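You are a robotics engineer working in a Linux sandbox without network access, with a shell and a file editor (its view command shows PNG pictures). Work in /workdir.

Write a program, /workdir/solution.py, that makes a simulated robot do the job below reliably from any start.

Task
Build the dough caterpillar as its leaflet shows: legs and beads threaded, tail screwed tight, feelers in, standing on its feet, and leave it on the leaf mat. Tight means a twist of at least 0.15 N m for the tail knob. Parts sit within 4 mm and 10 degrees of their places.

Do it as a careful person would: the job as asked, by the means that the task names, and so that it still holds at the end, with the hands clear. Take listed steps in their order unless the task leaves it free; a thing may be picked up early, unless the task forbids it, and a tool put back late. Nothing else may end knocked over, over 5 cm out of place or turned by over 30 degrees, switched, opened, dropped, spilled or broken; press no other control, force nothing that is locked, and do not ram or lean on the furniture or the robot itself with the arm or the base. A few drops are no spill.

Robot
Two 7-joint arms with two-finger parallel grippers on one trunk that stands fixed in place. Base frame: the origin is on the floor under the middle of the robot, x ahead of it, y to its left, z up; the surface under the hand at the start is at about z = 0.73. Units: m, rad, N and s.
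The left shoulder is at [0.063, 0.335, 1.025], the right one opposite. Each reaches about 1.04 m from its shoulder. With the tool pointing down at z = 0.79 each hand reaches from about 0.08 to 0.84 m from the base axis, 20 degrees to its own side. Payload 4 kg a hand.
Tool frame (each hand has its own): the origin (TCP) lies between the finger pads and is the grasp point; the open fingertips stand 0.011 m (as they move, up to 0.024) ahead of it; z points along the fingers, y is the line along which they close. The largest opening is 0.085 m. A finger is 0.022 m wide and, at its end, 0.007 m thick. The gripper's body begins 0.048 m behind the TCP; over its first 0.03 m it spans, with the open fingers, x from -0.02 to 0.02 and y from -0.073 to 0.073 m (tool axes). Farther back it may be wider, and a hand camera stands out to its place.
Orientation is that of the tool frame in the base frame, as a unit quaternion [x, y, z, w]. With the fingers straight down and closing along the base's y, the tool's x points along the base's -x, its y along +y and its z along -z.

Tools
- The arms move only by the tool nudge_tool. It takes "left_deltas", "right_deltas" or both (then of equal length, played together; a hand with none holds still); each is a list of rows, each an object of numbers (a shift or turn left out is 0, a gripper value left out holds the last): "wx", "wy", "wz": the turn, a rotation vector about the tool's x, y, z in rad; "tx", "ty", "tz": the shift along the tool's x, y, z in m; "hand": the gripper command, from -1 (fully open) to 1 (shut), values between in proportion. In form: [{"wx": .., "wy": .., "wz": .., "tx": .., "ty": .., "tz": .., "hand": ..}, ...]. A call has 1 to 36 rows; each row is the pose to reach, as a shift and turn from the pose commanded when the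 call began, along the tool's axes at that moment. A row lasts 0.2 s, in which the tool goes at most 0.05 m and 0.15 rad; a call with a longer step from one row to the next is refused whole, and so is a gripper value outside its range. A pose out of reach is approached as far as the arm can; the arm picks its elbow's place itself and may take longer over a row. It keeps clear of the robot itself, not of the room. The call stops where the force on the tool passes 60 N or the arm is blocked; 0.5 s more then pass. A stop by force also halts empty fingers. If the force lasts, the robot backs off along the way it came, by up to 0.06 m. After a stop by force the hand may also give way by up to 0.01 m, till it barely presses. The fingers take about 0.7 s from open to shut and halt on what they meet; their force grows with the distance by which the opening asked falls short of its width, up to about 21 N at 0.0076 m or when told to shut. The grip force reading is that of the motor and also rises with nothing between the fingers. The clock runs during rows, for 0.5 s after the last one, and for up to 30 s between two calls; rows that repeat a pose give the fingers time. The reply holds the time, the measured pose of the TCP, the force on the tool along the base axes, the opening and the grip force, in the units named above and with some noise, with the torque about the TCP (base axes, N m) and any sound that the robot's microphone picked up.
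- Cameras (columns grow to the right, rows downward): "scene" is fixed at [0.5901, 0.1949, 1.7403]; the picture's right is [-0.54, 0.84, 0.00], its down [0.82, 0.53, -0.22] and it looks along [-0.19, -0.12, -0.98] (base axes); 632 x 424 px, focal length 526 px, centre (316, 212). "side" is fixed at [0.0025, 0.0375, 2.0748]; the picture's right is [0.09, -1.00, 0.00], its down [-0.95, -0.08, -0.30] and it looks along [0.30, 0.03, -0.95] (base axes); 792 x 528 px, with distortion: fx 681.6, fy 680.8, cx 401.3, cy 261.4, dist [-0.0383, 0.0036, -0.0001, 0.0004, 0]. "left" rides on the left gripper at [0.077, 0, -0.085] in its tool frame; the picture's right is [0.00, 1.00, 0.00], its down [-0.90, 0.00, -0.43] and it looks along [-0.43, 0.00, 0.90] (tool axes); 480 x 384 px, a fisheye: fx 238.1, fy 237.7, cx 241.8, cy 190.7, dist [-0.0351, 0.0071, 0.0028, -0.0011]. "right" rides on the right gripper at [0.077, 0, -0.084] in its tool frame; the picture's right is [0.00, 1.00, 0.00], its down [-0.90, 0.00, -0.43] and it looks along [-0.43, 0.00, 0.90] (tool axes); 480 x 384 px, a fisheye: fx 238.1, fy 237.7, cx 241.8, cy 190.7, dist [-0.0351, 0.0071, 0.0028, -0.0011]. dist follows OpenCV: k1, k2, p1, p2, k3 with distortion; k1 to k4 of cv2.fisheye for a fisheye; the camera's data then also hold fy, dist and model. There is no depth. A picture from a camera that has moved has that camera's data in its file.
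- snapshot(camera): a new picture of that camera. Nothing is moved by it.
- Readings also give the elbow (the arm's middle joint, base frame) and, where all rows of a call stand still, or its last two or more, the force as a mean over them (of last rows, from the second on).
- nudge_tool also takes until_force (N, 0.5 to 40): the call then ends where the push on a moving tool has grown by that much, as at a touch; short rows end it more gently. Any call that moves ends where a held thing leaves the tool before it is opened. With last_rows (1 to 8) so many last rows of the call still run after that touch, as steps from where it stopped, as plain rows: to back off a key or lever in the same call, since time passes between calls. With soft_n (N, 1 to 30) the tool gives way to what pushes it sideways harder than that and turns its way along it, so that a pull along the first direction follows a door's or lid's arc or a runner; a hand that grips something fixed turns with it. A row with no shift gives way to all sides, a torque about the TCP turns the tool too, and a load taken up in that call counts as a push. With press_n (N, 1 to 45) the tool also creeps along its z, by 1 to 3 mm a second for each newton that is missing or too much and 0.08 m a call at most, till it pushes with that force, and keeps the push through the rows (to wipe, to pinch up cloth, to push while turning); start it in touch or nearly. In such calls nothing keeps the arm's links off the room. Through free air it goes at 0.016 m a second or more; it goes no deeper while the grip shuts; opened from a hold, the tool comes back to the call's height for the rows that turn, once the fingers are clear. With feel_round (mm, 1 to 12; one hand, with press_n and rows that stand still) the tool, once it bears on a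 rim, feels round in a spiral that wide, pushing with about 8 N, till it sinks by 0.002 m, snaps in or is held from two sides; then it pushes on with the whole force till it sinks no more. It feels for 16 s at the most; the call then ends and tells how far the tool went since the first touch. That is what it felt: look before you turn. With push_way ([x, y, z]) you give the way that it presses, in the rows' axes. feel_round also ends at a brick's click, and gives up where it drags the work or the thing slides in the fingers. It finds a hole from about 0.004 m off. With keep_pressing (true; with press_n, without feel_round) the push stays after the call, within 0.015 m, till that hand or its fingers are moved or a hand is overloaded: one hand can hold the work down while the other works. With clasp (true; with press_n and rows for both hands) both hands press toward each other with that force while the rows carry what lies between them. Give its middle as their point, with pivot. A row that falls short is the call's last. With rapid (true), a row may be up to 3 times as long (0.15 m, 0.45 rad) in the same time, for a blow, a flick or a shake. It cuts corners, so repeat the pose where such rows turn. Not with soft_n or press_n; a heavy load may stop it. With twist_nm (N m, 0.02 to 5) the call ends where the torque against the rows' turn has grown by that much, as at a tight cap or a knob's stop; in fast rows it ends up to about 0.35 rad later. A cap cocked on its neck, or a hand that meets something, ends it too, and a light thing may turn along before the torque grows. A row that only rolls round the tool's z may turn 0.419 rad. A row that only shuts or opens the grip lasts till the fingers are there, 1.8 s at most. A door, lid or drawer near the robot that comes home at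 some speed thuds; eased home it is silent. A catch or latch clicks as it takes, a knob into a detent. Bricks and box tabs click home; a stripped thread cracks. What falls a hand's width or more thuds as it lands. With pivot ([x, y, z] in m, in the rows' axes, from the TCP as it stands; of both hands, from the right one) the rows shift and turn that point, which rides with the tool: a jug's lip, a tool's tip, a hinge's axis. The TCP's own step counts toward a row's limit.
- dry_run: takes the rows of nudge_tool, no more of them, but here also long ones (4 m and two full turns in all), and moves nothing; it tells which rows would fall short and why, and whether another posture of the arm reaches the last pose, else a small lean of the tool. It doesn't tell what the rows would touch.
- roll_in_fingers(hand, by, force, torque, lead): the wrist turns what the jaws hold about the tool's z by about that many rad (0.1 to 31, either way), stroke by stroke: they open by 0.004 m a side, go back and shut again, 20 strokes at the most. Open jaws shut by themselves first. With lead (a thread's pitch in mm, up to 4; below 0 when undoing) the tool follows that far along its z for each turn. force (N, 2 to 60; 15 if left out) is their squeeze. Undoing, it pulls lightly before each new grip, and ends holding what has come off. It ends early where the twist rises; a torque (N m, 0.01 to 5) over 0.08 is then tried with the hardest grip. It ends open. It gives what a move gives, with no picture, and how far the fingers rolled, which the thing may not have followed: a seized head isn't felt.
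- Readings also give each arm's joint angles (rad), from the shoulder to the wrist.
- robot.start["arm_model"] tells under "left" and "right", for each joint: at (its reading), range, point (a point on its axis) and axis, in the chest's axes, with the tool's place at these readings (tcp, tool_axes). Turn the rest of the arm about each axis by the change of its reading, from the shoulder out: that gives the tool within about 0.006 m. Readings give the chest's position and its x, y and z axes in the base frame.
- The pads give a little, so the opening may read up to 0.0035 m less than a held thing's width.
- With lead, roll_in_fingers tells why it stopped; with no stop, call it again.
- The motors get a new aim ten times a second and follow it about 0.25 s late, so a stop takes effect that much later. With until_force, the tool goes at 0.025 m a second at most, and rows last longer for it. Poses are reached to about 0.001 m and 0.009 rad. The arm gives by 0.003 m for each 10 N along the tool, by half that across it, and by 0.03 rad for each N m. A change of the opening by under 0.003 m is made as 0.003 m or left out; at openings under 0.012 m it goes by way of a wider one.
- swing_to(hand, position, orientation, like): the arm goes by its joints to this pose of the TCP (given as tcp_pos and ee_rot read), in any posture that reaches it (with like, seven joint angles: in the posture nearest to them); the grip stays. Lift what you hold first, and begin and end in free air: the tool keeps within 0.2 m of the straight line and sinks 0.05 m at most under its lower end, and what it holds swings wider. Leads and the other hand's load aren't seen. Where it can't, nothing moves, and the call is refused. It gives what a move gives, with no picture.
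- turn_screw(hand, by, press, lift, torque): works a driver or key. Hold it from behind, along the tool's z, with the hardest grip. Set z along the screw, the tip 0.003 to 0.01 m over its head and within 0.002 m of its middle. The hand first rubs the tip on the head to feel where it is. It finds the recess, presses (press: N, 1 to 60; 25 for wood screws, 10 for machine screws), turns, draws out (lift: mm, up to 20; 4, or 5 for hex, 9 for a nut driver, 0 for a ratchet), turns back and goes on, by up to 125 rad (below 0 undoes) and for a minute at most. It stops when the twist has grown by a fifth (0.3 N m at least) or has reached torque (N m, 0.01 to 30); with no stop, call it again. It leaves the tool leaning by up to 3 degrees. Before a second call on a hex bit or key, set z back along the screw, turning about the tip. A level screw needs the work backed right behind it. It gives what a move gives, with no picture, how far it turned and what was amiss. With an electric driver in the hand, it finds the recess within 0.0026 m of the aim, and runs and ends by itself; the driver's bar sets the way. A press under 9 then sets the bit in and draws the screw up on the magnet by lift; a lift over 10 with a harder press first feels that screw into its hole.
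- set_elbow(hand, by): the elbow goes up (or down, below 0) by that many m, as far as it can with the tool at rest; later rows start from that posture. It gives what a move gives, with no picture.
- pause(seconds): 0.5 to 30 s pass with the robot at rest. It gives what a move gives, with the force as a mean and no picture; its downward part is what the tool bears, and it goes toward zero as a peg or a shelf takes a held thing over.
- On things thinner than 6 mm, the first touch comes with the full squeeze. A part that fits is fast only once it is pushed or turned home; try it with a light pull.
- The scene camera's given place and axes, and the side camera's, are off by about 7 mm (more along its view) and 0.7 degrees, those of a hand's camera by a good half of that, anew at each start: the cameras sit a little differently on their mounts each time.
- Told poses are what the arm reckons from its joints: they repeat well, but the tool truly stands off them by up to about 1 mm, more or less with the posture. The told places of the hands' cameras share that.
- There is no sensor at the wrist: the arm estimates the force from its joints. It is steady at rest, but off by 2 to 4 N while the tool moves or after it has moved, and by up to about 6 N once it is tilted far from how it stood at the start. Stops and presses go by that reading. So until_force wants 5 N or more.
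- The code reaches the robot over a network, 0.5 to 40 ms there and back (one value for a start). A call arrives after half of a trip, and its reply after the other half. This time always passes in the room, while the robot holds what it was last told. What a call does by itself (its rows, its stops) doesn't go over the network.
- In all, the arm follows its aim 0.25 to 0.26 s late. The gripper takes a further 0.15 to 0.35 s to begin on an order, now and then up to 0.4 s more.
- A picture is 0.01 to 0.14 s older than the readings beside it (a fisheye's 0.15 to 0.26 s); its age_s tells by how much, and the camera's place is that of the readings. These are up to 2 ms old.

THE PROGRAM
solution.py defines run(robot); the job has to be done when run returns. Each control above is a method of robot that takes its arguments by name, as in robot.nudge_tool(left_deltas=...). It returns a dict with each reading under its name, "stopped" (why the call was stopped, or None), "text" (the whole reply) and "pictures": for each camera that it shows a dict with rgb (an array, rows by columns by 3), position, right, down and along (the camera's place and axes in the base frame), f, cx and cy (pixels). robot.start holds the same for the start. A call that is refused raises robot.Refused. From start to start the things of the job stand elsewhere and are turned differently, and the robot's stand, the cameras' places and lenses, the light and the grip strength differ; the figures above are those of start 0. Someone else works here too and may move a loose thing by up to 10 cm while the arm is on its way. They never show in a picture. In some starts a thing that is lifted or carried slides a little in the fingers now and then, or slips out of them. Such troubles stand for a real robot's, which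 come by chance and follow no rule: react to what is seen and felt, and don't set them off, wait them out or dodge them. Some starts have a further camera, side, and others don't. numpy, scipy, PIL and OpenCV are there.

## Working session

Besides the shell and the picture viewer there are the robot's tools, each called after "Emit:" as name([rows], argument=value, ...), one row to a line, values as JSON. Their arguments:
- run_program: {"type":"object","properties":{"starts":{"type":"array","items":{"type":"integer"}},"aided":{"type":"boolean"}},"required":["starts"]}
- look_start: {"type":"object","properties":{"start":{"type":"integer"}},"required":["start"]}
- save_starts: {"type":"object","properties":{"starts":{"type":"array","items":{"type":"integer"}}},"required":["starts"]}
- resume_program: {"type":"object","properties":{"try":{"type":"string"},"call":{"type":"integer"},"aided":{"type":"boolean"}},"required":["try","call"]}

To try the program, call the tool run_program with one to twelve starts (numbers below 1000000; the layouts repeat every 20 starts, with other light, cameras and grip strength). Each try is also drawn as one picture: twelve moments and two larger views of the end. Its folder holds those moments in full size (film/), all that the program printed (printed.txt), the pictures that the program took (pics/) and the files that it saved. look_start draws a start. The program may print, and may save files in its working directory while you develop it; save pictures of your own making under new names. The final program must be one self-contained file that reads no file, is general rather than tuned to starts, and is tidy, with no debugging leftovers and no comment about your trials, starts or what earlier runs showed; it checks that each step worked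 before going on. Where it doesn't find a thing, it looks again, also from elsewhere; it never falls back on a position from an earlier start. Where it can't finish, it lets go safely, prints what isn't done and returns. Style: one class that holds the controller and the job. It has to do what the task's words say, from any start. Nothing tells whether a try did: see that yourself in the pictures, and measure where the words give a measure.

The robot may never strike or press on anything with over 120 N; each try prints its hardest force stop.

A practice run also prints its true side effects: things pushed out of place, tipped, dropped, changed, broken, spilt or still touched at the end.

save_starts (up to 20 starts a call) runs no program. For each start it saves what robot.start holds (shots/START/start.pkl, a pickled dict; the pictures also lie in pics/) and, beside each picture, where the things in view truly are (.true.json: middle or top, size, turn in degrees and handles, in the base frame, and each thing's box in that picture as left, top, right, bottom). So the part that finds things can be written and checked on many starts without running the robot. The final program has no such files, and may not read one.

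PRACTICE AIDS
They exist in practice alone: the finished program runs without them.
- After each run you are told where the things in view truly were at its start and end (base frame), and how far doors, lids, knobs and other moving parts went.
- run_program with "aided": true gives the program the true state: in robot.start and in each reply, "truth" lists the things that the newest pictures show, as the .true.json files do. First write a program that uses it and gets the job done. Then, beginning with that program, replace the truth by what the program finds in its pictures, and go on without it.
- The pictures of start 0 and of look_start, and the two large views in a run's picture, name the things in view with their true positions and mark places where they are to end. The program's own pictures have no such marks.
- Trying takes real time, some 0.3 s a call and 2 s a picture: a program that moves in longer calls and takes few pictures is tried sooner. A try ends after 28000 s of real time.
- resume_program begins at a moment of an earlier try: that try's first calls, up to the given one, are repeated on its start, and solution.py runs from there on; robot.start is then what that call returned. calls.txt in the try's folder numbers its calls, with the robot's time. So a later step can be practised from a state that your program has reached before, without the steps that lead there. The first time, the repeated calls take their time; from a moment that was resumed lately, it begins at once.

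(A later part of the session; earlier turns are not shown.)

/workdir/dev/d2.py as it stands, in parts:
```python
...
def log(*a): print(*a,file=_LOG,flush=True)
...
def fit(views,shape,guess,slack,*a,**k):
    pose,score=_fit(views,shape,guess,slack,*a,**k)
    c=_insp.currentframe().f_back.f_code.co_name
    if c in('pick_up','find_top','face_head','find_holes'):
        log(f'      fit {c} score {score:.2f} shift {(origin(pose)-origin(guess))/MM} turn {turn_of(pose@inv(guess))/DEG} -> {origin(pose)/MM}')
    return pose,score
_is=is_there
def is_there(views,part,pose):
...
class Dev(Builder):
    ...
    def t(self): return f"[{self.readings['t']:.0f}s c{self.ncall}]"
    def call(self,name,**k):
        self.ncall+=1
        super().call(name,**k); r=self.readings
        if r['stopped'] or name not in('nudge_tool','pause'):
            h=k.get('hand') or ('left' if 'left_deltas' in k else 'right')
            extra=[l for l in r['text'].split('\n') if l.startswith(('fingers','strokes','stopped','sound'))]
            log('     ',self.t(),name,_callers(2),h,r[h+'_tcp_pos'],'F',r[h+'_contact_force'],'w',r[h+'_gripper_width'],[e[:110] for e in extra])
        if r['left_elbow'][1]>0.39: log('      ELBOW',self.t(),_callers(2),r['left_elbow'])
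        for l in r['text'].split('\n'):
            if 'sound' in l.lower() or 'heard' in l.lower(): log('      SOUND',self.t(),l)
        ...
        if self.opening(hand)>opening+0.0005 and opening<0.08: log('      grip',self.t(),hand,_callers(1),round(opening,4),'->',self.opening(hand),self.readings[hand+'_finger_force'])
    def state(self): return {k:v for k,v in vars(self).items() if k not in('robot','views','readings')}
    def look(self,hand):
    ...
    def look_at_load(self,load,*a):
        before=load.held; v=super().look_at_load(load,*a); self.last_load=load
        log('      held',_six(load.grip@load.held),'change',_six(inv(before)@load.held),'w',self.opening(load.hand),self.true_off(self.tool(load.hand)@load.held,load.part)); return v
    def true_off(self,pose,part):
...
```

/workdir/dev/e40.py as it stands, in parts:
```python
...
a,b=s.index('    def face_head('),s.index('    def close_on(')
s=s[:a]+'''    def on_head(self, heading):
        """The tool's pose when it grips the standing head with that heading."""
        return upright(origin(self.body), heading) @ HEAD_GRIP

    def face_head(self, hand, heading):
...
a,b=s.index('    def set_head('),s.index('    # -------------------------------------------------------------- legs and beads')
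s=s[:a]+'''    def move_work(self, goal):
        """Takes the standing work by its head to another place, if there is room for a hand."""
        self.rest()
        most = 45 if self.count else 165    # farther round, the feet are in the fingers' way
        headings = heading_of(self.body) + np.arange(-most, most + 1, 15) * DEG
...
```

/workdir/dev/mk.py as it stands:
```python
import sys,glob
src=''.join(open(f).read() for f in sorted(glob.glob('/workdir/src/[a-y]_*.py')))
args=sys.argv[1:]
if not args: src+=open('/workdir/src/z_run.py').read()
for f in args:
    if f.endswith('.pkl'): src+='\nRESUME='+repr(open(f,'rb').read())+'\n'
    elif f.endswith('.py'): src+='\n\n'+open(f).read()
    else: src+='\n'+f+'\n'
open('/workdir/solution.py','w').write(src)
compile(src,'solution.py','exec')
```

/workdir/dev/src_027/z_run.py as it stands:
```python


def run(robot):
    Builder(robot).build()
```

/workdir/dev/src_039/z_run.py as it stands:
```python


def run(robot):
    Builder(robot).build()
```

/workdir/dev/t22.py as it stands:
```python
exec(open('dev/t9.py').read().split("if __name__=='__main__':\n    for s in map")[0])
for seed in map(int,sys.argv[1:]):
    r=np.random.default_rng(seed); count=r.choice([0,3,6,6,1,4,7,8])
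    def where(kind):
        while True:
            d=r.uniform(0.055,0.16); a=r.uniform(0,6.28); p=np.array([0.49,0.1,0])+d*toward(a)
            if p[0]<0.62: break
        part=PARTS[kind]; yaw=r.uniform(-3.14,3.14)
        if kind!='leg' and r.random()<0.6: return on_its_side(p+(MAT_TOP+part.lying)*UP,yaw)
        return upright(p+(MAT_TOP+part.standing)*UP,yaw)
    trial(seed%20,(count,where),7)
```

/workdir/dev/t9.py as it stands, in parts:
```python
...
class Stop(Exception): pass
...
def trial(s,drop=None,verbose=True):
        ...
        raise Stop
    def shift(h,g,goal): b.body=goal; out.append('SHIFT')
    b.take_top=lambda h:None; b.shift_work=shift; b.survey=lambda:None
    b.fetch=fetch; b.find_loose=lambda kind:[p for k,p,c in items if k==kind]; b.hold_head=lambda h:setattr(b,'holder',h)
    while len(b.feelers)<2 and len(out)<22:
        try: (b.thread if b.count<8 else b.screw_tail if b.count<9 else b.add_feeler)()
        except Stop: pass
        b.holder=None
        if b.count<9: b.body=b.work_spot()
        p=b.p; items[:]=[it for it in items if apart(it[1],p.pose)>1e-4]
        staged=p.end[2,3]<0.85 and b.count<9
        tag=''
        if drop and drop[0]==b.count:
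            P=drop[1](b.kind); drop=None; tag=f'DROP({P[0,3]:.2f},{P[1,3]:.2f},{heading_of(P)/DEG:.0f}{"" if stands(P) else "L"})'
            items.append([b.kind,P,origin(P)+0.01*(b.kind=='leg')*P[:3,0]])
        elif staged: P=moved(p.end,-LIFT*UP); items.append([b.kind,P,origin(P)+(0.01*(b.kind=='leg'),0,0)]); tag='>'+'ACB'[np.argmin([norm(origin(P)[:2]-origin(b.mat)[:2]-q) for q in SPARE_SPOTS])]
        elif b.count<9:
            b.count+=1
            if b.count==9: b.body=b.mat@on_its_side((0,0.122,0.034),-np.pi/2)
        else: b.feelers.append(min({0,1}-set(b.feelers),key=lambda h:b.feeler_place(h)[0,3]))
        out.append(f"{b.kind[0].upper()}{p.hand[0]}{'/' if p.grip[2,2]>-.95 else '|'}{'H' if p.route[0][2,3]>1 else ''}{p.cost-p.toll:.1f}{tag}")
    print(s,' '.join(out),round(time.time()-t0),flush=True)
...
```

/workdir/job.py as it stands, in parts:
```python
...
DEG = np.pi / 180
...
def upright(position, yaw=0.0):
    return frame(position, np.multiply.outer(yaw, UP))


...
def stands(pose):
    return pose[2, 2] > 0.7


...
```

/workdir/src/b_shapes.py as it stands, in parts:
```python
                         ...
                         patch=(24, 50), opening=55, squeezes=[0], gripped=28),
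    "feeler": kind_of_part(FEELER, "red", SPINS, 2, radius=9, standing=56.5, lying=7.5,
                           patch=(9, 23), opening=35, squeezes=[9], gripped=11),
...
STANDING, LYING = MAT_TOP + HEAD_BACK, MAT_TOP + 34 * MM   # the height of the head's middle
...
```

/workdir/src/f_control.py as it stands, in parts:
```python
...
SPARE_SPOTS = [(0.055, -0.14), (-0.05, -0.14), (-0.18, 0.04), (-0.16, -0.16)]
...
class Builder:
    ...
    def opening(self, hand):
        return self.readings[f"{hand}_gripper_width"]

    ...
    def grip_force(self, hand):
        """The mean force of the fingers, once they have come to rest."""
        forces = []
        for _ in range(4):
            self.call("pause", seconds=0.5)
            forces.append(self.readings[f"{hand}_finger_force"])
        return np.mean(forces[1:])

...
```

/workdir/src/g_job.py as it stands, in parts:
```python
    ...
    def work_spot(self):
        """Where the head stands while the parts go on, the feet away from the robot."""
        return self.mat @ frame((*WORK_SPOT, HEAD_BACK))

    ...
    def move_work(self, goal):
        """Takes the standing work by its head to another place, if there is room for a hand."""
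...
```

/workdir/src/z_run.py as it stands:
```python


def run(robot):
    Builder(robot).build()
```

```bash
cd /workdir; python3 - <<'E'
s=open('dev/t9.py').read()
s=s.replace("    def shift(h,g,goal): b.body=goal; out.append('SHIFT')\n    b.take_top=lambda h:None; b.shift_work=shift; b.survey=lambda:None\n","    def shift(h,g,goal): b.body=goal; out.append(f'SHIFT{h[0]}{g/DEG:.0f}')\n    b.take_head=lambda h,heading:heading; b.shift_work=shift; b.survey=b.rest=lambda:None; b.tried=[]\n    t=[t for t in tr if 'head' in t['name']][0]; b.body=upright([*t['centre'][:2],STANDING],t['yaw']*DEG); out.append(str(b.move_work(b.work_spot()))[0]); b.body=b.work_spot()\n")
s=s.replace("staged=p.end[2,3]<0.85 and b.count<9","staged=p.end[2,3]<0.85 if b.count<9 else not stands(p.end)").replace("'ACB'[","'ACBD'[").replace("for q in SPARE_SPOTS])]","for q in SPARE_SPOTS])]+'L'*(not stands(P))")
open('dev/t9.py','w').write(s)
s=open('dev/t22.py').read()
s=s.replace("r.choice([0,3,6,6,1,4,7,8])","r.choice([0,3,6,2,1,4,7,8,9,9,5])").replace("            if p[0]<0.62: break","            if seed%2 or count==9: p=np.array([r.uniform(0.35,0.63),r.uniform(0.22 if count==9 else -0.3,0.4),0])\n            if p[0]<0.63: break").replace("r.random()<0.6","(r.random()<0.7 or count==9)")
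open('dev/t22.py','w').write(s)
E
(python3 dev/t9.py 0 1 2 3 4 5 6 7 8 9 > v/o1.txt 2>&1 &  python3 dev/t9.py 10 11 12 13 14 15 16 17 18 19 > v/o2.txt 2>&1; wait); cat v/o1.txt v/o2.txt | cut -c1-220
```

```text
0 SHIFTr69 T Lr|1.3>A Lr/2.1 Br/1.9 Or/1.6 Ll|1.6>B Lr/1.8 Rr/1.5 Br/2.0 Lr|3.2 Ol|0.9 Kr|1.0 Fl|0.7 Fl|1.9 20
1 SHIFTr114 T Lr/2.9 Br/1.8 Or/1.6 Ll|1.0>B Lr/1.8 Rr/1.5 Br/2.0 Lr|1.9 Ol|1.0 Kr|1.1 Fl|0.8 Fl|1.9 17
2 SHIFTr82 T Lr/2.3 Br/1.7 Or/1.6 Lr|1.3>B Lr/1.8 Rr/1.5 Br/1.9 Ll|1.4>B Ll|1.3 Ol|0.9 Kr|1.1 Fl|0.7 Fl|1.9 17
3 SHIFTr122 T Lr|1.4>A Lr/2.1 Br/1.7 Or/1.6 Lr|H2.1>A Lr/2.3 Rr/1.6 Br/2.0 Ll|1.2 Ol|0.9 Kr|1.0 Fl|0.7 Fl|1.9 17
4 SHIFTr111 T Lr|1.0>C Lr/1.8 Br/1.7 Or/1.6 Lr|2.1>C Lr/1.8 Rr/1.6 Br/1.9 Ll|1.4 Ol|0.9 Kr|1.0 Fl|0.7 Fl|1.9 17
5 SHIFTr84 T Lr/1.9 Br/1.9 Or/1.7 Ll|1.1>B Lr/1.8 Rr/1.6 Bl/H2.5 Lr|1.6 Ol|0.9 Kr|1.1 Fl|0.7 Fl|1.9 15
6 SHIFTr106 T Lr/2.0 Br/1.9 Or/1.7 Ll|1.8>B Lr/1.8 Rr/1.6 Br/1.9 Lr|2.1 Ol|0.9 Kr|1.0 Fl|0.7 Fl|1.9 15
7 SHIFTr125 T Lr/2.0 Br/1.8 Or/1.5 Lr|1.1>B Lr/1.8 Rr/1.6 Br/2.0 Ll|1.6 Ol|0.9 Kr|1.1 Fl|0.7 Fl|1.9 15
8 SHIFTr87 T Lr/1.9 Br/1.8 Or/1.7 Ll|1.0>B Lr/1.8 Rr/1.6 Bl/H2.5 Lr|1.2 Ol|0.9 Kr|1.1 Fl|0.7 Fl|1.9 14
9 SHIFTr82 T Lr|1.2>A Lr/2.1 Br/1.9 Or/1.7 Lr|1.6>A Lr/2.3 Rr/1.5 Br/1.9 Ll|2.1 Ol|0.9 Kr|1.1 Fl|0.7 Fl|1.9 16
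10 SHIFTr85 T Lr/2.0 Br/1.7 Or/1.7 Lr|1.7>B Lr/1.8 Rr/1.6 Br/1.9 Ll|H4.3 Ol|0.9 Kr|1.0 Fl|0.7 Fl|1.9 18
11 SHIFTr90 T Lr/2.7 Br/1.9 Or/1.6 Lr|1.2>B Lr/1.8 Rr/1.5 Br/2.0 Ll|2.2 Ol|0.9 Kr|1.0 Fl|0.7 Fl|1.9 16
12 SHIFTr93 T Lr|2.0>A Lr/2.1 Br/1.9 Or/1.8 Ll|1.2>B Lr/1.8 Rr/1.5 Br/1.9 Lr|2.8 Ol|0.9 Kr|1.0 Fl|0.7 Fl|1.9 18
13 SHIFTr110 T Lr/2.0 Br/1.8 Or/1.6 Ll/2.3 Rr/1.5 Bl/H2.5 Ll|H2.6>B Ll|1.3 Ol|0.9 Kr|1.0 Fl|0.7 Fl|1.9 15
14 SHIFTr115 T Lr/2.2 Br/1.8 Or/1.7 Ll|1.0>B Lr/1.8 Rr/1.5 Br/1.9 Lr|2.1 Ol|0.9 Kr|1.1 Fl|0.7 Fl|1.9 15
15 SHIFTr88 T Lr|1.3>A Lr/2.1 Br/1.7 Or/1.6 Lr|H2.3>A Lr/2.3 Rr/1.6 Br/2.0 Ll|1.2 Ol|0.9 Kr|1.0 Fl|0.7 Fl|1.9 16
16 SHIFTr85 T Lr/1.9 Br/1.8 Or/1.7 Ll|1.4>B Lr/1.8 Rr/1.6 Bl/H2.4 Lr|2.5 Ol|0.9 Kr|1.0 Fl|0.7 Fl|1.9 15
17 SHIFTr107 T Lr/2.0 Br/1.7 Or/1.6 Ll|1.1>B Lr/1.8 Rr/1.6 Bl/H2.3 Lr|1.8 Ol|0.9 Kr|1.5 Fl|0.7 Fl|1.9 15
18 SHIFTr96 T Lr/2.0 Br/1.6 Or/1.6 Ll|1.4>B Lr/1.8 Rr/1.6 Br/1.9 Lr|3.3 Ol|0.9 Kr|1.1 Fl|0.7 Fl|1.9 15
19 count 6
    right part [ 0.308 -0.209] grasp heading -155 end heading 180 cost 4.6:
       reach base 2.3 strain 0.65 q [ 0.5  0.6  0.   2.4 -0.2  0.1  0.2]
       carry base 2.2 strain 0.64 q [ 1.   0.4  0.4  1.4 -0.2  1.4 -0.6]
       lower base 0.2 strain 0.00 q [ 0.9  0.8  0.3  1.  -0.2  1.4 -0.7]
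19 SHIFTr101 T Lr/1.9 Br/1.6 Or/1.6 Ll|1.3>B Lr/1.8 Rr/1.5 Br/1.9 Lr|4.6 Ol|0.9 Kr|1.0 Fl|0.8 Fl|2.0 16
```

```bash
cd /workdir; (python3 dev/t22.py $(seq 100 117) > v/o1.txt 2>&1 &  python3 dev/t22.py $(seq 118 135) > v/o2.txt 2>&1; wait); cat v/o1.txt v/o2.txt | grep -v "^  \|count" | sed -E 's/^([0-9]+) .* ([^ ]*DROP[^ ]* [^ ]* [^ ]* ?[^ ]* ?[^ ]*).*/\1 \2/' | cut -c1-120
```

```text
0 Fl|0.7DROP(0.36,0.40,35L) Fl|0.7 Fl/3.3>BL Fl/9.8 20
1 Or/1.6DROP(0.52,-0.09,152) Or/1.5 Ll|1.0>B Lr/1.8 Rr/1.5
2 Br/1.7DROP(0.54,-0.00,-73L) Br/2.0 Or/1.6 Lr|1.3>B Lr/1.8
3 Ol|0.9DROP(0.59,0.30,-143L) Ol/H17.4 Kr|1.0 Fl|0.7 Fl|1.9
4 Kr|1.0DROP(0.52,0.22,-135L) SHIFTr0 Kl/H3.4>D Kr|0.9 Fl|0.7
5 Or/1.7DROP(0.49,-0.02,-106) Or/1.5 Ll|1.1>B Lr/1.8 Rr/1.6
6 Ol|0.9DROP(0.53,0.14,-13) Ol/H4.2 Kr|1.0 Fl|0.7 Fl|1.9
7 Lr|1.1DROP(0.56,0.04,-152) Ll|1.4>B Lr/1.8 Rr/1.6 Br/2.0
8 Lr/1.9DROP(0.58,0.18,-54) Ll|1.0>B Lr/1.9 Br/1.8 Or/1.7
9 Ol|0.9DROP(0.44,0.12,-110L) SHIFTr-30 Ol/3.0>BL Ol/H2.5 Kr|1.1
10 Ol|0.9DROP(0.46,-0.01,1L) Or/H4.9 Kr|1.0 Fl|0.7 Fl|1.9
11 Rr/1.5DROP(0.53,0.24,-141) Rl|2.4>B Rr/1.6 Br/2.0 Ll|2.2
12 Lr|2.8DROP(0.53,-0.04,-174) Lr|H1.7 Ol|0.9 Kr|1.0 Fl|0.7
13 Or/1.6DROP(0.52,0.02,179L) Ol/H2.5 Ll/2.3 Rr/1.5 Bl/H2.5
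14 Ll|1.0DROP(0.43,0.13,73) Lr|1.8>B Lr/1.8 Rr/1.5 Br/1.9
15 Ol|0.9DROP(0.58,-0.30,-138L) Or/3.4 Kr|1.0 Fl|0.7 Fl|1.9
16 Lr|2.5DROP(0.34,0.09,35) Ll|1.3 Ol|0.9 Kr|1.0 Fl|0.7
17 Ll|1.1DROP(0.45,0.06,-71) Lr|1.6>B Lr/1.8 Rr/1.6 Bl/H2.3
18 Br/1.6DROP(0.46,0.25,-102L) Br/2.0 Or/1.6 Ll|1.4>B Lr/1.8
19 Br/1.6DROP(0.39,0.23,-171L) Bl/H2.8 Or/1.6 Ll|1.3>B Lr/1.8
0 Or/1.6DROP(0.49,0.16,55L) Ol|0.8>B Or/1.6 Ll|1.6>B Lr/1.8
1 Lr|1.9DROP(0.51,0.12,105) SHIFTr0 Ll|H20.5>B Ll|1.3 Ol|1.0
2 Fl|0.7DROP(0.41,0.37,2L) Fl|0.8 Fl/3.0>BL Fl/9.8 26
3 Lr|1.4DROP(0.40,-0.18,112) Lr|1.0>A Lr/2.1 Br/1.7 Or/1.6
4 Fl|0.7DROP(0.56,0.34,158L) Fl|0.8 Fl/3.0>BL Fl/9.8 24
5 Br/1.9DROP(0.40,-0.23,101) Br/2.2 Or/1.7 Ll|1.1>B Lr/1.8
6 Or/1.7DROP(0.60,0.21,-143) Ol/H2.3 Ll|1.8>B Lr/1.8 Rr/1.6
7 Rr/1.6DROP(0.60,-0.08,31) Rr/1.7 Br/2.0 Ll|1.6 Ol|0.9
8 Kr|1.1DROP(0.39,0.14,-35L) SHIFTr0 Kl/2.9>BL Kr/1.5>D Kr|0.9
9 Ol|0.9DROP(0.60,0.24,105) Ol|1.0 Kr|1.1 Fl|0.7 Fl|1.9
10 Kr|1.0DROP(0.47,0.16,-33) SHIFTr-30 Kl|0.7>B Kr|0.9>D Kr|0.9
11 Rr/1.5DROP(0.39,-0.24,175) Rr/1.6 Br/2.0 Ll|2.2 Ol|0.9
12 Fl|0.7DROP(0.60,0.37,40L) Fl|0.7 Fl/3.2>BL Fl/9.8 26
13 Rr/1.5DROP(0.51,0.12,-94) Rl/H3.6 Bl/H2.5 Ll|H2.6>B Ll|1.3
14 Fl|0.7DROP(0.57,0.27,107L) Fl|0.7 Fl/3.1>BL Fl/9.7 22
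15 Rr/1.6DROP(0.63,-0.14,-114) Rr/1.6 Br/2.0 Ll|1.2 Ol|0.9
```

```bash
cd /workdir; grep -A4 "^0 count 9" v/o1.txt | cut -c1-250; grep -A4 "^3 count 7" v/o1.txt | cut -c1-250;  grep -A4 "^1 count 6" v/o2.txt | cut -c1-250
```

```text
0 count 9
    left part [0.355 0.08 ] grasp heading -135 end heading -0 cost 9.8:
       reach base 0.6 strain 0.10 q [ 1.4  0.9  0.2  1.9  0.7  0.8 -2.7]
       carry base 2.3 strain 0.69 q [ 0.4  0.7 -0.8  2.4  1.8  1.2  0.4]
       lower base 1.5 strain 0.59 q [ 0.1  0.8 -0.7  2.3  2.2  1.   0.6] [[0.52 0.16] z0.83 r0.007: 4.7 gap -4]
3 count 7
    left part [0.591 0.3  ] grasp heading -143 end heading -0 cost 17.4:
       reach base 1.9 strain 0.59 q [ 1.2  1.2  1.   2.1  0.4 -0.2 -1.8] [[0.57 0.33] z0.79 r0.009: 8.9 gap -11] [[0.49 0.1 ] z0.95 r0.040: 0.6 gap 9]
       carry base 2.0 strain 0.59 q [0.5 0.1 0.1 2.1 0.6 0.4 2.3] [[0.57 0.33] z0.79 r0.009: 2.4 gap 2] [[0.49 0.1 ] z0.95 r0.040: 0.6 gap 9]
       lower base 0.2 strain 0.00 q [0.9 0.2 0.1 2.1 1.1 0.5 1.4]
1 count 6
    left part [0.513 0.115] grasp heading -75 end heading 180 cost 21.8:
       reach base 0.5 strain 0.00 q [ 0.6  0.8  0.3  1.6 -0.4  0.7 -2. ] [[0.49 0.01] z0.94 r0.040: 1.0 gap 6]
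       carry base 0.7 strain 0.00 q [ 0.5  0.6  0.   1.7 -0.   0.8 -0.5] [[0.49 0.01] z0.94 r0.040: 16.3 gap -20] [[0.49 0.01] z1.00 r0.015: 1.3 gap 5]
       lower base 0.2 strain 0.00 q [ 0.7  0.7  0.   2.1 -0.   0.4 -0.7]
```

```bash
cd /workdir; sed -i 's/kind_of_part(FEELER, "red", SPINS, 2,/kind_of_part(FEELER, "red", SPINS, 12,/' src/b_shapes.py; (python3 dev/t22.py 100 122 > v/o1.txt 2>&1 &  python3 dev/t22.py 124 132 > v/o2.txt 2>&1; wait); cat v/o1.txt v/o2.txt | sed -E 's/^([0-9]+) .* ([^ ]*DROP[^ ]* [^ ]* [^ ]* ?[^ ]* ?[^ ]*).*/\1 \2/' | cut -c1-160
```

```text
0 Fl|0.6DROP(0.36,0.40,35L) Fl|0.7 Fl/3.3>BL Fl/H4.3 33
2 Fl|0.6DROP(0.41,0.37,2L) Fl|0.7 Fl/3.0>BL Fl/H4.3 30
4 Fl|0.6DROP(0.56,0.34,158L) Fl|0.7 Fl/3.0>BL Fl/H4.3 34
12 Fl|0.6DROP(0.60,0.37,40L) Fl|0.6 Fl/3.2>BL Fl/H4.3 31
```

```bash
cd /workdir; python3 - <<'E'
s=open('dev/d2.py').read()
s=s.replace("    return pose,score\n_is=","    if c=='look_at_load': DEV.steady=score\n    return pose,score\n_is=")
s=s.replace("log('      held',","log('      held %.2f'%self.steady,")
s=s.replace("    def state(self):","    def grip_force(self,hand):\n        f=super().grip_force(hand); log('      force',self.t(),hand,round(f,2),self.opening(hand)); return f\n    def state(self):")
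s=s.replace("if r['left_elbow'][1]>0.39","if name=='set_elbow': log('      elbows',r['left_elbow'],r['right_elbow'])\n        if r['left_elbow'][1]>0.39")
open('dev/d2.py','w').write(s)
E
python3 dev/mk.py dev/d2.py
```

```text
(no output)
```

Emit:
run_program(starts=[3,6,9,10,11,12,13,8], aided=true)

```text
start 3: the program ran to its end; ended at 901 s after 535 calls; force stops 0; side effects: grub blue2 is still touched; picture: runs/040_start3/film.png
truly, at the start (base frame, m): leaf mat top [0.535, 0.04, 0.732], turned -90.0 degrees; caterpillar head middle [0.51, 0.088, 0.864], turned 32.0 degrees; leg piece middle [0.346, 0.119, 0.735], turned -33.0 degrees; dough bead middle [0.373, -0.008, 0.748], turned 86.0 degrees; dough bead middle [0.433, 0.289, 0.748], turned 83.0 degrees; leg piece middle [0.337, -0.159, 0.735], turned 57.0 degrees; dough bead middle [0.318, -0.075, 0.748], turned 72.0 degrees; dough bead middle [0.333, 0.206, 0.748], turned 95.0 degrees; leg piece middle [0.461, 0.396, 0.735], turned 145.0 degrees; dough bead middle [0.496, -0.23, 0.748], turned 83.0 degrees; feeler middle [0.595, 0.376, 0.765], turned 61.0 degrees; feeler middle [0.571, 0.334, 0.765], turned 61.0 degrees; tail knob middle [0.595, -0.222, 0.747], turned -113.0 degrees; door lever middle [0.088, 0.522, 1.021], turned to -0.0 degrees (shut 0.0, open 40.0); feeler block middle [0.583, 0.355, 0.741], turned -119.0 degrees; dough caterpillar leaflet middle [0.754, 0.058, 0.863], turned -90.0 degrees
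truly, at the end (base frame, m): leaf mat top [0.535, 0.04, 0.732], turned -90.0 degrees; caterpillar head middle [0.491, 0.1, 0.864], turned 0.0 degrees; leg piece middle [0.501, 0.099, 0.861], turned 0.0 degrees; dough bead middle [0.491, 0.099, 0.802], turned 21.0 degrees; dough bead middle [0.491, 0.099, 0.838], turned 23.0 degrees; leg piece middle [0.501, 0.1, 0.779], turned 0.0 degrees; dough bead middle [0.491, 0.098, 0.884], turned 43.0 degrees; dough bead middle [0.334, 0.205, 0.748], turned 97.0 degrees; leg piece middle [0.461, 0.396, 0.735], turned 145.0 degrees; dough bead middle [0.505, -0.147, 0.754], turned 139.0 degrees; feeler middle [0.595, 0.376, 0.765], turned 61.0 degrees; feeler middle [0.571, 0.334, 0.765], turned 61.0 degrees; tail knob middle [0.595, -0.222, 0.747], turned -113.0 degrees; feeler block middle [0.583, 0.355, 0.741], turned -119.0 degrees; heart middle [0.467, -0.383, 0.739], turned -80.0 degrees; dough caterpillar leaflet middle [0.754, 0.058, 0.863], turned -90.0 degrees
truly, parts that move: door lever turns from 0 (shut) to 40 (open) degrees: -0 at the start, -0 to -0 on the way, -0 at the end
[324s c191] Setback: stopped in row 4 (right hand): the held thing left the tool; the commanded pose is now the measured one.
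[397s c231] Setback: stopped in row 25 (right hand): the held thing left the tool; the commanded pose is now the measured one.
[477s c267] Setback: the left hand fell short.
[829s c492] Setback: stopped in row 2 (right hand): the held thing left the tool; the commanded pose is now the measured one.
[901s c535] Setback: stopped in row 1 (left hand): the held thing left the tool; the commanded pose is now the measured one.
given up

start 6: the program ran to its end; ended at 1209 s after 653 calls; force stops 0; side effects: grub head broken; picture: runs/040_start6/film.png
truly, at the start (base frame, m): leaf mat top [0.535, 0.04, 0.732], turned -90.0 degrees; caterpillar head middle [0.518, -0.014, 0.864], turned -14.0 degrees; leg piece middle [0.326, 0.087, 0.735], turned -14.0 degrees; dough bead middle [0.334, -0.011, 0.748], turned 102.0 degrees; dough bead middle [0.453, 0.339, 0.748], turned 71.0 degrees; leg piece middle [0.356, -0.237, 0.735], turned 53.0 degrees; dough bead middle [0.311, -0.083, 0.748], turned 80.0 degrees; dough bead middle [0.333, 0.171, 0.748], turned 84.0 degrees; leg piece middle [0.346, 0.301, 0.735], turned -171.0 degrees; dough bead middle [0.485, -0.216, 0.748], turned 77.0 degrees; feeler middle [0.566, 0.348, 0.765], turned 78.0 degrees; feeler middle [0.556, 0.301, 0.765], turned 78.0 degrees; tail knob middle [0.557, -0.234, 0.747], turned -82.0 degrees; door lever middle [0.089, 0.522, 1.021], turned to -0.0 degrees (shut 0.0, open 40.0); feeler block middle [0.561, 0.324, 0.741], turned -102.0 degrees
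truly, at the end (base frame, m): leaf mat top [0.535, 0.04, 0.732], turned -90.0 degrees; caterpillar head middle [0.49, 0.099, 0.864], turned 8.0 degrees; leg piece middle [0.5, 0.101, 0.779], turned 9.0 degrees; dough bead middle [0.49, 0.1, 0.92], turned 84.0 degrees; dough bead middle [0.489, 0.099, 0.966], turned 83.0 degrees; leg piece middle [0.5, 0.101, 0.943], turned 8.0 degrees; dough bead middle [0.49, 0.101, 0.884], turned 58.0 degrees; dough bead middle [0.49, 0.1, 0.802], turned 67.0 degrees; leg piece middle [0.5, 0.101, 0.861], turned 8.0 degrees; dough bead middle [0.491, 0.1, 0.838], turned 116.0 degrees; feeler middle [0.566, 0.348, 0.765], turned 78.0 degrees; feeler middle [0.556, 0.301, 0.765], turned 78.0 degrees; tail knob middle [0.49, 0.099, 1.0], turned -1.0 degrees; feeler block middle [0.561, 0.324, 0.741], turned -102.0 degrees; heart middle [0.467, -0.383, 0.739], turned -80.0 degrees; door lever middle [0.089, 0.522, 1.021], turned to -0.0 degrees (shut 0.0, open 40.0)
truly, parts that move: door lever turns from 0 (shut) to 40 (open) degrees: -0 at the start, -0 to -0 on the way, -0 at the end; gift box left inner wall turns from 90 (shut) to 0 (open) degrees: 0 at the start, 0 to 0 on the way, 0 at the end
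stuck
given up

start 9: the program ran to its end; ended at 357 s after 161 calls; force stops 0; side effects: none; picture: runs/040_start9/film.png
truly, at the start (base frame, m): leaf mat top [0.535, 0.04, 0.732], turned -90.0 degrees; caterpillar head middle [0.55, 0.033, 0.864], turned -23.0 degrees; leg piece middle [0.367, 0.09, 0.735], turned -20.0 degrees; dough bead middle [0.354, 0.009, 0.748], turned 74.0 degrees; dough bead middle [0.486, 0.283, 0.748], turned 91.0 degrees; leg piece middle [0.378, -0.227, 0.735], turned 4.0 degrees; dough bead middle [0.382, -0.091, 0.748], turned 82.0 degrees; dough bead middle [0.35, 0.176, 0.748], turned 93.0 degrees; leg piece middle [0.333, 0.286, 0.735], turned 166.0 degrees; dough bead middle [0.498, -0.267, 0.748], turned 116.0 degrees; feeler middle [0.575, 0.332, 0.765], turned 65.0 degrees; feeler middle [0.554, 0.289, 0.765], turned 65.0 degrees; tail knob middle [0.639, -0.238, 0.747], turned -69.0 degrees; dough caterpillar leaflet middle [0.762, 0.067, 0.863], turned -90.0 degrees; feeler block middle [0.565, 0.31, 0.741], turned -115.0 degrees; heart middle [0.467, -0.383, 0.739], turned -80.0 degrees
truly, at the end (base frame, m): leaf mat top [0.535, 0.04, 0.732], turned -90.0 degrees; caterpillar head middle [0.49, 0.101, 0.864], turned 9.0 degrees; leg piece middle [0.367, 0.09, 0.735], turned -20.0 degrees; dough bead middle [0.354, 0.009, 0.748], turned 74.0 degrees; dough bead middle [0.486, 0.283, 0.748], turned 91.0 degrees; leg piece middle [0.378, -0.227, 0.735], turned 4.0 degrees; dough bead middle [0.382, -0.091, 0.748], turned 82.0 degrees; dough bead middle [0.35, 0.176, 0.748], turned 93.0 degrees; leg piece middle [0.333, 0.286, 0.735], turned 166.0 degrees; dough bead middle [0.498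, -0.267, 0.748], turned 116.0 degrees; feeler middle [0.575, 0.332, 0.765], turned 65.0 degrees; feeler middle [0.554, 0.289, 0.765], turned 65.0 degrees; tail knob middle [0.639, -0.238, 0.747], turned -69.0 degrees; feeler block middle [0.565, 0.31, 0.741], turned -115.0 degrees; heart middle [0.467, -0.383, 0.739], turned -80.0 degrees; door lever middle [0.089, 0.522, 1.021], turned to -0.0 degrees (shut 0.0, open 40.0)
truly, parts that move: door lever turns from 0 (shut) to 40 (open) degrees: -0 at the start, -0 to -0 on the way, -0 at the end
stuck
given up

start 10: the program ran to its end; ended at 1191 s after 664 calls; force stops 0; side effects: none; picture: runs/040_start10/film.png
truly, at the start (base frame, m): leaf mat top [0.535, 0.04, 0.732], turned -90.0 degrees; caterpillar head middle [0.552, 0.071, 0.864], turned -5.0 degrees; leg piece middle [0.331, 0.081, 0.735], turned -32.0 degrees; dough bead middle [0.366, -0.007, 0.748], turned 102.0 degrees; dough bead middle [0.443, 0.335, 0.748], turned 92.0 degrees; leg piece middle [0.359, -0.243, 0.735], turned -10.0 degrees; dough bead middle [0.324, -0.095, 0.748], turned 115.0 degrees; dough bead middle [0.368, 0.172, 0.748], turned 117.0 degrees; leg piece middle [0.35, 0.307, 0.735], turned -175.0 degrees; dough bead middle [0.511, -0.273, 0.748], turned 103.0 degrees; feeler middle [0.536, 0.383, 0.765], turned 78.0 degrees; feeler middle [0.526, 0.336, 0.765], turned 78.0 degrees; tail knob middle [0.573, -0.211, 0.747], turned -93.0 degrees; door lever middle [0.088, 0.522, 1.021], turned to -0.0 degrees (shut 0.0, open 40.0); feeler block middle [0.531, 0.36, 0.741], turned -102.0 degrees; dough caterpillar leaflet middle [0.767, 0.07, 0.863], turned -89.0 degrees
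truly, at the end (base frame, m): leaf mat top [0.535, 0.04, 0.732], turned -90.0 degrees; caterpillar head middle [0.539, 0.048, 0.766], turned 179.0 degrees; leg piece middle [0.54, 0.134, 0.756], turned -26.0 degrees; dough bead middle [0.54, 0.111, 0.765], turned -1.0 degrees; dough bead middle [0.536, -0.053, 0.764], turned -1.0 degrees; leg piece middle [0.537, -0.03, 0.756], turned -103.0 degrees; dough bead middle [0.538, 0.029, 0.764], turned -1.0 degrees; dough bead middle [0.537, -0.007, 0.765], turned -1.0 degrees; leg piece middle [0.539, 0.052, 0.756], turned -95.0 degrees; dough bead middle [0.54, 0.075, 0.765], turned 178.0 degrees; feeler middle [0.556, 0.162, 0.803], turned 59.0 degrees; feeler middle [0.533, 0.162, 0.804], turned 89.0 degrees; tail knob middle [0.535, -0.088, 0.766], turned -1.0 degrees; feeler block middle [0.531, 0.361, 0.741], turned -102.0 degrees; heart middle [0.467, -0.383, 0.739], turned -80.0 degrees; door lever middle [0.088, 0.522, 1.021], turned to -0.0 degrees (shut 0.0, open 40.0)
truly, parts that move: door lever turns from 0 (shut) to 40 (open) degrees: -0 at the start, -0 to -0 on the way, -0 at the end; gift box left inner wall turns from 90 (shut) to 0 (open) degrees: 0 at the start, 0 to 0 on the way, 0 at the end
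[277s c162] Setback: the right hand doesn't get hold of its part.
[1191s c664] The caterpillar is built and stands on the mat.

start 11: the program ran to its end; ended at 1140 s after 659 calls; force stops 0; side effects: none; picture: runs/040_start11/film.png
truly, at the start (base frame, m): leaf mat top [0.535, 0.04, 0.732], turned -90.0 degrees; caterpillar head middle [0.489, 0.009, 0.864], turned -15.0 degrees; leg piece middle [0.346, 0.099, 0.735], turned -34.0 degrees; dough bead middle [0.365, -0.009, 0.748], turned 80.0 degrees; dough bead middle [0.466, 0.312, 0.748], turned 71.0 degrees; leg piece middle [0.371, -0.189, 0.735], turned 37.0 degrees; dough bead middle [0.372, -0.089, 0.748], turned 100.0 degrees; dough bead middle [0.334, 0.204, 0.748], turned 69.0 degrees; leg piece middle [0.336, 0.33, 0.735], turned 172.0 degrees; dough bead middle [0.483, -0.26, 0.748], turned 59.0 degrees; feeler middle [0.572, 0.332, 0.765], turned 119.0 degrees; feeler middle [0.595, 0.29, 0.765], turned 119.0 degrees; tail knob middle [0.579, -0.233, 0.747], turned -91.0 degrees; feeler block middle [0.584, 0.311, 0.741], turned -61.0 degrees; door lever middle [0.089, 0.522, 1.021], turned to -0.0 degrees (shut 0.0, open 40.0); dough caterpillar leaflet middle [0.767, -0.067, 0.863], turned -88.0 degrees
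truly, at the end (base frame, m): leaf mat top [0.535, 0.04, 0.732], turned -90.0 degrees; caterpillar head middle [0.534, 0.049, 0.766], turned 0.0 degrees; leg piece middle [0.534, 0.134, 0.756], turned 125.0 degrees; dough bead middle [0.534, -0.007, 0.764], turned 0.0 degrees; dough bead middle [0.535, -0.052, 0.764], turned 0.0 degrees; leg piece middle [0.534, 0.052, 0.756], turned -76.0 degrees; dough bead middle [0.534, 0.029, 0.765], turned 0.0 degrees; dough bead middle [0.534, 0.111, 0.764], turned 0.0 degrees; leg piece middle [0.535, -0.03, 0.756], turned -75.0 degrees; dough bead middle [0.533, 0.075, 0.765], turned -180.0 degrees; feeler middle [0.542, 0.162, 0.803], turned 90.0 degrees; feeler middle [0.519, 0.162, 0.803], turned 120.0 degrees; tail knob middle [0.535, -0.087, 0.766], turned -180.0 degrees; feeler block middle [0.584, 0.311, 0.741], turned -60.0 degrees; heart middle [0.467, -0.383, 0.739], turned -80.0 degrees; dough caterpillar leaflet middle [0.767, -0.067, 0.863], turned -88.0 degrees
truly, parts that move: door lever turns from 0 (shut) to 40 (open) degrees: -0 at the start, -0 to -0 on the way, -0 at the end
[208s c122] Setback: stopped in row 1 (right hand): the held thing left the tool; the commanded pose is now the measured one.
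[1140s c659] The caterpillar is built and stands on the mat.

start 12: the program ran to its end; ended at 711 s after 392 calls; force stops 0; side effects: grub orange2 is still touched; picture: runs/040_start12/film.png
truly, at the start (base frame, m): leaf mat top [0.535, 0.04, 0.732], turned -90.0 degrees; caterpillar head middle [0.576, 0.072, 0.864], turned 33.0 degrees; leg piece middle [0.379, 0.092, 0.735], turned -20.0 degrees; dough bead middle [0.363, 0.007, 0.748], turned 71.0 degrees; dough bead middle [0.456, 0.344, 0.748], turned 81.0 degrees; leg piece middle [0.348, -0.237, 0.735], turned 21.0 degrees; dough bead middle [0.38, -0.083, 0.748], turned 99.0 degrees; dough bead middle [0.345, 0.176, 0.748], turned 105.0 degrees; leg piece middle [0.356, 0.271, 0.735], turned 173.0 degrees; dough bead middle [0.467, -0.246, 0.748], turned 72.0 degrees; feeler middle [0.563, 0.334, 0.765], turned 96.0 degrees; feeler middle [0.569, 0.286, 0.765], turned 96.0 degrees; tail knob middle [0.529, -0.239, 0.747], turned -82.0 degrees; feeler block middle [0.566, 0.31, 0.741], turned -84.0 degrees; door lever middle [0.089, 0.522, 1.021], turned to -0.0 degrees (shut 0.0, open 40.0); dough caterpillar leaflet middle [0.761, 0.029, 0.863], turned -88.0 degrees
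truly, at the end (base frame, m): leaf mat top [0.535, 0.04, 0.732], turned -90.0 degrees; caterpillar head middle [0.49, 0.099, 0.864], turned 1.0 degrees; leg piece middle [0.5, 0.1, 0.779], turned 1.0 degrees; dough bead middle [0.489, 0.099, 0.802], turned 133.0 degrees; dough bead middle [0.355, 0.078, 0.748], turned 80.0 degrees; leg piece middle [0.348, -0.237, 0.735], turned 21.0 degrees; dough bead middle [0.38, -0.083, 0.748], turned 99.0 degrees; dough bead middle [0.345, 0.176, 0.748], turned 105.0 degrees; leg piece middle [0.356, 0.271, 0.735], turned 173.0 degrees; dough bead middle [0.465, -0.245, 0.748], turned 71.0 degrees; feeler middle [0.563, 0.334, 0.765], turned 96.0 degrees; feeler middle [0.569, 0.286, 0.765], turned 96.0 degrees; tail knob middle [0.529, -0.239, 0.747], turned -82.0 degrees; heart middle [0.467, -0.383, 0.739], turned -80.0 degrees; flower middle [0.56, -0.395, 0.739], turned -55.0 degrees; dough star middle [0.372, -0.396, 0.739], turned -105.0 degrees
truly, parts that move: door lever turns from 0 (shut) to 40 (open) degrees: -0 at the start, -0 to -0 on the way, -0 at the end
[326s c192] Setback: stopped in row 3 (right hand): the held thing left the tool; the commanded pose is now the measured one.
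[402s c235] Setback: stopped in row 1 (left hand): the held thing left the tool; the commanded pose is now the measured one.
[463s c263] Setback: the orange is no longer where it was.
[552s c305] Setback: the right hand doesn't get hold of its part.
[711s c392] Setback: stopped in row 4 (right hand): the held thing left the tool; the commanded pose is now the measured one.
given up

start 13: the program ran to its end; ended at 1078 s after 639 calls; force stops 0; side effects: none; picture: runs/040_start13/film.png
truly, at the start (base frame, m): leaf mat top [0.535, 0.04, 0.732], turned -90.0 degrees; caterpillar head middle [0.551, -0.007, 0.864], turned 20.0 degrees; leg piece middle [0.338, 0.082, 0.735], turned 0.0 degrees; dough bead middle [0.389, 0.005, 0.748], turned 92.0 degrees; dough bead middle [0.51, 0.335, 0.748], turned 85.0 degrees; leg piece middle [0.397, -0.198, 0.735], turned 4.0 degrees; dough bead middle [0.382, -0.064, 0.748], turned 66.0 degrees; dough bead middle [0.379, 0.206, 0.748], turned 67.0 degrees; leg piece middle [0.416, 0.332, 0.735], turned -172.0 degrees; dough bead middle [0.498, -0.215, 0.748], turned 89.0 degrees; feeler middle [0.618, 0.331, 0.765], turned 78.0 degrees; feeler middle [0.608, 0.284, 0.765], turned 78.0 degrees; tail knob middle [0.595, -0.205, 0.747], turned -59.0 degrees; feeler block middle [0.613, 0.307, 0.741], turned -102.0 degrees
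truly, at the end (base frame, m): leaf mat top [0.535, 0.04, 0.732], turned -90.0 degrees; caterpillar head middle [0.538, 0.05, 0.766], turned 179.0 degrees; leg piece middle [0.539, 0.135, 0.756], turned -87.0 degrees; dough bead middle [0.539, 0.112, 0.765], turned -1.0 degrees; dough bead middle [0.535, -0.051, 0.765], turned -1.0 degrees; leg piece middle [0.536, -0.028, 0.756], turned -95.0 degrees; dough bead middle [0.537, 0.031, 0.765], turned -1.0 degrees; dough bead middle [0.536, -0.005, 0.765], turned 179.0 degrees; leg piece middle [0.538, 0.054, 0.756], turned -93.0 degrees; dough bead middle [0.538, 0.077, 0.765], turned -2.0 degrees; feeler middle [0.556, 0.164, 0.802], turned 59.0 degrees; feeler middle [0.533, 0.164, 0.804], turned 89.0 degrees; tail knob middle [0.534, -0.086, 0.766], turned -1.0 degrees; feeler block middle [0.613, 0.307, 0.741], turned -101.0 degrees; heart middle [0.467, -0.383, 0.739], turned -80.0 degrees; door lever middle [0.088, 0.522, 1.021], turned to -0.0 degrees (shut 0.0, open 40.0)
truly, parts that move: door lever turns from 0 (shut) to 40 (open) degrees: -0 at the start, -0 to -0 on the way, -0 at the end
[301s c181] Setback: the left hand fell short.
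[1078s c639] The caterpillar is built and stands on the mat.

start 8: the program ran to its end; ended at 1060 s after 613 calls; force stops 0; side effects: none; picture: runs/040_start8/film.png
truly, at the start (base frame, m): leaf mat top [0.535, 0.04, 0.732], turned -90.0 degrees; caterpillar head middle [0.531, 0.04, 0.864], turned -3.0 degrees; leg piece middle [0.355, 0.08, 0.735], turned 3.0 degrees; dough bead middle [0.361, -0.015, 0.748], turned 123.0 degrees; dough bead middle [0.432, 0.281, 0.748], turned 87.0 degrees; leg piece middle [0.432, -0.276, 0.735], turned 13.0 degrees; dough bead middle [0.335, -0.104, 0.748], turned 110.0 degrees; dough bead middle [0.368, 0.198, 0.748], turned 116.0 degrees; leg piece middle [0.403, 0.369, 0.735], turned 139.0 degrees; dough bead middle [0.516, -0.269, 0.748], turned 89.0 degrees; feeler middle [0.559, 0.349, 0.765], turned 88.0 degrees; feeler middle [0.557, 0.301, 0.765], turned 88.0 degrees; tail knob middle [0.641, -0.242, 0.747], turned -87.0 degrees; feeler block middle [0.558, 0.325, 0.741], turned -92.0 degrees; dough caterpillar leaflet middle [0.757, 0.093, 0.863], turned -88.0 degrees
truly, at the end (base frame, m): leaf mat top [0.535, 0.04, 0.732], turned -90.0 degrees; caterpillar head middle [0.537, 0.05, 0.766], turned 180.0 degrees; leg piece middle [0.539, 0.135, 0.756], turned -82.0 degrees; dough bead middle [0.538, 0.113, 0.765], turned -1.0 degrees; dough bead middle [0.536, -0.051, 0.764], turned -1.0 degrees; leg piece middle [0.536, -0.028, 0.756], turned -95.0 degrees; dough bead middle [0.537, 0.031, 0.765], turned -1.0 degrees; dough bead middle [0.536, -0.005, 0.764], turned -1.0 degrees; leg piece middle [0.537, 0.054, 0.756], turned -96.0 degrees; dough bead middle [0.537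, 0.077, 0.764], turned -1.0 degrees; feeler middle [0.553, 0.163, 0.803], turned 30.0 degrees; feeler middle [0.53, 0.164, 0.804], turned 89.0 degrees; tail knob middle [0.535, -0.086, 0.766], turned 179.0 degrees; feeler block middle [0.557, 0.325, 0.741], turned -92.0 degrees; heart middle [0.467, -0.383, 0.739], turned -80.0 degrees; flower middle [0.56, -0.395, 0.739], turned -55.0 degrees
truly, parts that move: door lever turns from 0 (shut) to 40 (open) degrees: -0 at the start, -0 to -0 on the way, -0 at the end
[1060s c613] The caterpillar is built and stands on the mat.
```

```bash
cd /workdir; grep -h "SURVEY\|turn \|fit face\|grip.*close_on\|elbows" runs/040_start9/log.txt | cut -c1-150 | head -24; echo; grep -h "SURVEY\|turn \|fit face\|grip.*close_on.*0.04\|elbows" runs/040_start6/log.txt | tail -22 | cut -c1-150
```

```text
SURVEY [30s c18] 07:28:46 count 0 body [549.52  31.63 752.96] -0.0 squared False tight False feelers [] mat [534.7  39.3  -0.3] leaflet 0.07 next ['se
      fit face_head score 0.61 shift [0.19 0.67 0.1 ] turn [ 0.04  0.01 -0.  ] -> [549.71  32.3  753.06]
      turn 65.0 [([0.55, 0.033, 0.864], -23.0)]
      fit face_head score 0.68 shift [ 1.13 -0.29 -0.5 ] turn [ 0.   -0.01 -0.  ] -> [550.84  32.02 752.56]
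      elbows [0.158, 0.2971, 1.433] [0.4479, -0.2262, 1.15]
      grip [70s c35] right close_on 0.045 -> 0.0513 19.4
SURVEY [99s c47] 07:30:02 count 0 body [490.02  99.6  753.  ] -0.3 squared False tight False feelers [] mat [534.7  39.3  -0.3] leaflet 0.07 next ['se
      fit face_head score 0.66 shift [-0.66  0.61 -0.19] turn [-0.05 -0.01  0.  ] -> [489.36 100.21 752.81]
      turn 65.0 [([0.491, 0.101, 0.864], -89.0)]
      fit face_head score 0.58 shift [ 1.55  1.54 -0.09] turn [-0.  0.  0.] -> [490.91 101.74 752.72]
      elbows [0.157, 0.2979, 1.4331] [0.4399, -0.18, 1.124]
      grip [140s c64] right close_on 0.045 -> 0.0507 19.8
SURVEY [157s c75] 07:31:21 count 0 body [490.02  99.6  753.  ] -0.3 squared False tight False feelers [] mat [534.7  39.3  -0.3] leaflet 0.07 next ['s
      fit face_head score 0.64 shift [-0.41 -0.59 -0.22] turn [-0.01 -0.01  0.  ] -> [489.6   99.01 752.78]
      turn 65.0 [([0.49, 0.1, 0.864], -154.0)]
      fit face_head score 0.57 shift [ 1.02  0.66 -0.16] turn [-0.02  0.01 -0.  ] -> [490.63  99.67 752.62]
      elbows [0.1579, 0.296, 1.433] [0.4479, -0.198, 1.121]
      grip [198s c92] right close_on 0.045 -> 0.0504 19.6
SURVEY [227s c104] 07:33:04 count 0 body [490.02  99.6  753.  ] -0.3 squared False tight False feelers [] mat [534.7  39.3  -0.3] leaflet 0.07 next ['
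      fit face_head score 0.63 shift [0.26 0.78 0.07] turn [ 0. -0. -0.] -> [490.28 100.38 753.07]
      turn 65.0 [([0.49, 0.101, 0.864], 141.0)]
      fit face_head score 0.49 shift [0.67 0.88 0.05] turn [ 0. -0. -0.] -> [490.94 101.25 753.13]
      elbows [0.1561, 0.2971, 1.4329] [0.441, -0.181, 1.1229]
      grip [268s c121] right close_on 0.045 -> 0.0504 15.3

      fit find_top score 0.92 shift [ 0.66  1.18 -1.  ] turn [0. 0. 0.] -> [491.04 103.03 995.93]
SURVEY [877s c504] 07:58:52 count 9 body [491.79 103.26 752.88] -30.2 squared False tight True feelers [] mat [535.5  40.    0.2] leaflet 0.026 next [
      fit face_head score 0.64 shift [ 0.45 -1.09  0.21] turn [-0.03 -0.01  0.  ] -> [492.24 102.17 753.09]
      turn 65.0 [([0.492, 0.102, 0.864], -30.0)]
      fit find_top score 0.90 shift [-0.28 -0.04  0.05] turn [ 0.01  0.01 -0.  ] -> [ 491.96  102.13 1001.13]
SURVEY [932s c532] 08:00:13 count 9 body [488.9   98.3  752.92] -96.2 squared False tight True feelers [] mat [535.5  40.    0.2] leaflet 0.026 next [
      fit face_head score 0.64 shift [-0.05 -0.55 -0.1 ] turn [0. 0. 0.] -> [488.85  97.75 752.83]
      turn 65.0 [([0.489, 0.098, 0.864], -95.0)]
      fit find_top score 0.87 shift [-0.32  0.34  0.05] turn [0.01 0.01 0.  ] -> [ 488.54   98.09 1000.87]
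SURVEY [1004s c563] 08:02:30 count 9 body [491.36 101.22 752.87] -157.9 squared False tight True feelers [] mat [535.5  40.    0.2] leaflet 0.026 next
      fit face_head score 0.59 shift [ 0.24 -0.87  0.14] turn [ 0.01  0.   -0.01] -> [491.6  100.35 753.02]
      turn 65.0 [([0.491, 0.101, 0.864], -160.0)]
      fit find_top score 0.88 shift [-0.68  0.64  0.01] turn [ 0.01  0.01 -0.  ] -> [ 490.92  100.99 1001.03]
SURVEY [1079s c594] 08:05:34 count 9 body [489.58  99.08 752.81] 139.8 squared False tight True feelers [] mat [535.5  40.    0.2] leaflet 0.026 next 
      fit face_head score 0.63 shift [ 0.53 -0.77  0.26] turn [-0.02 -0.   -0.  ] -> [490.11  98.31 753.07]
      turn 65.0 [([0.49, 0.099, 0.864], 137.0)]
      fit find_top score 0.91 shift [0.09 0.68 0.03] turn [ 0.    0.01 -0.  ] -> [ 490.2    98.99 1001.11]
SURVEY [1154s c625] 08:08:29 count 9 body [490.71  98.62 752.79] 70.8 squared False tight True feelers [] mat [535.5  40.    0.2] leaflet 0.026 next [
      fit face_head score 0.62 shift [-0.49 -1.02  0.34] turn [-0.03 -0.01  0.  ] -> [490.23  97.6  753.13]
      turn 65.0 [([0.492, 0.098, 0.864], 73.0)]
      fit find_top score 0.90 shift [1.22 0.12 0.1 ] turn [0.01 0.01 0.  ] -> [ 491.45   97.72 1001.23]
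SURVEY [1209s c653] 08:09:51 count 9 body [489.71  99.93 752.89] 6.9 squared False tight True feelers [] mat [535.5  40.    0.2] leaflet 0.026 next ['
```

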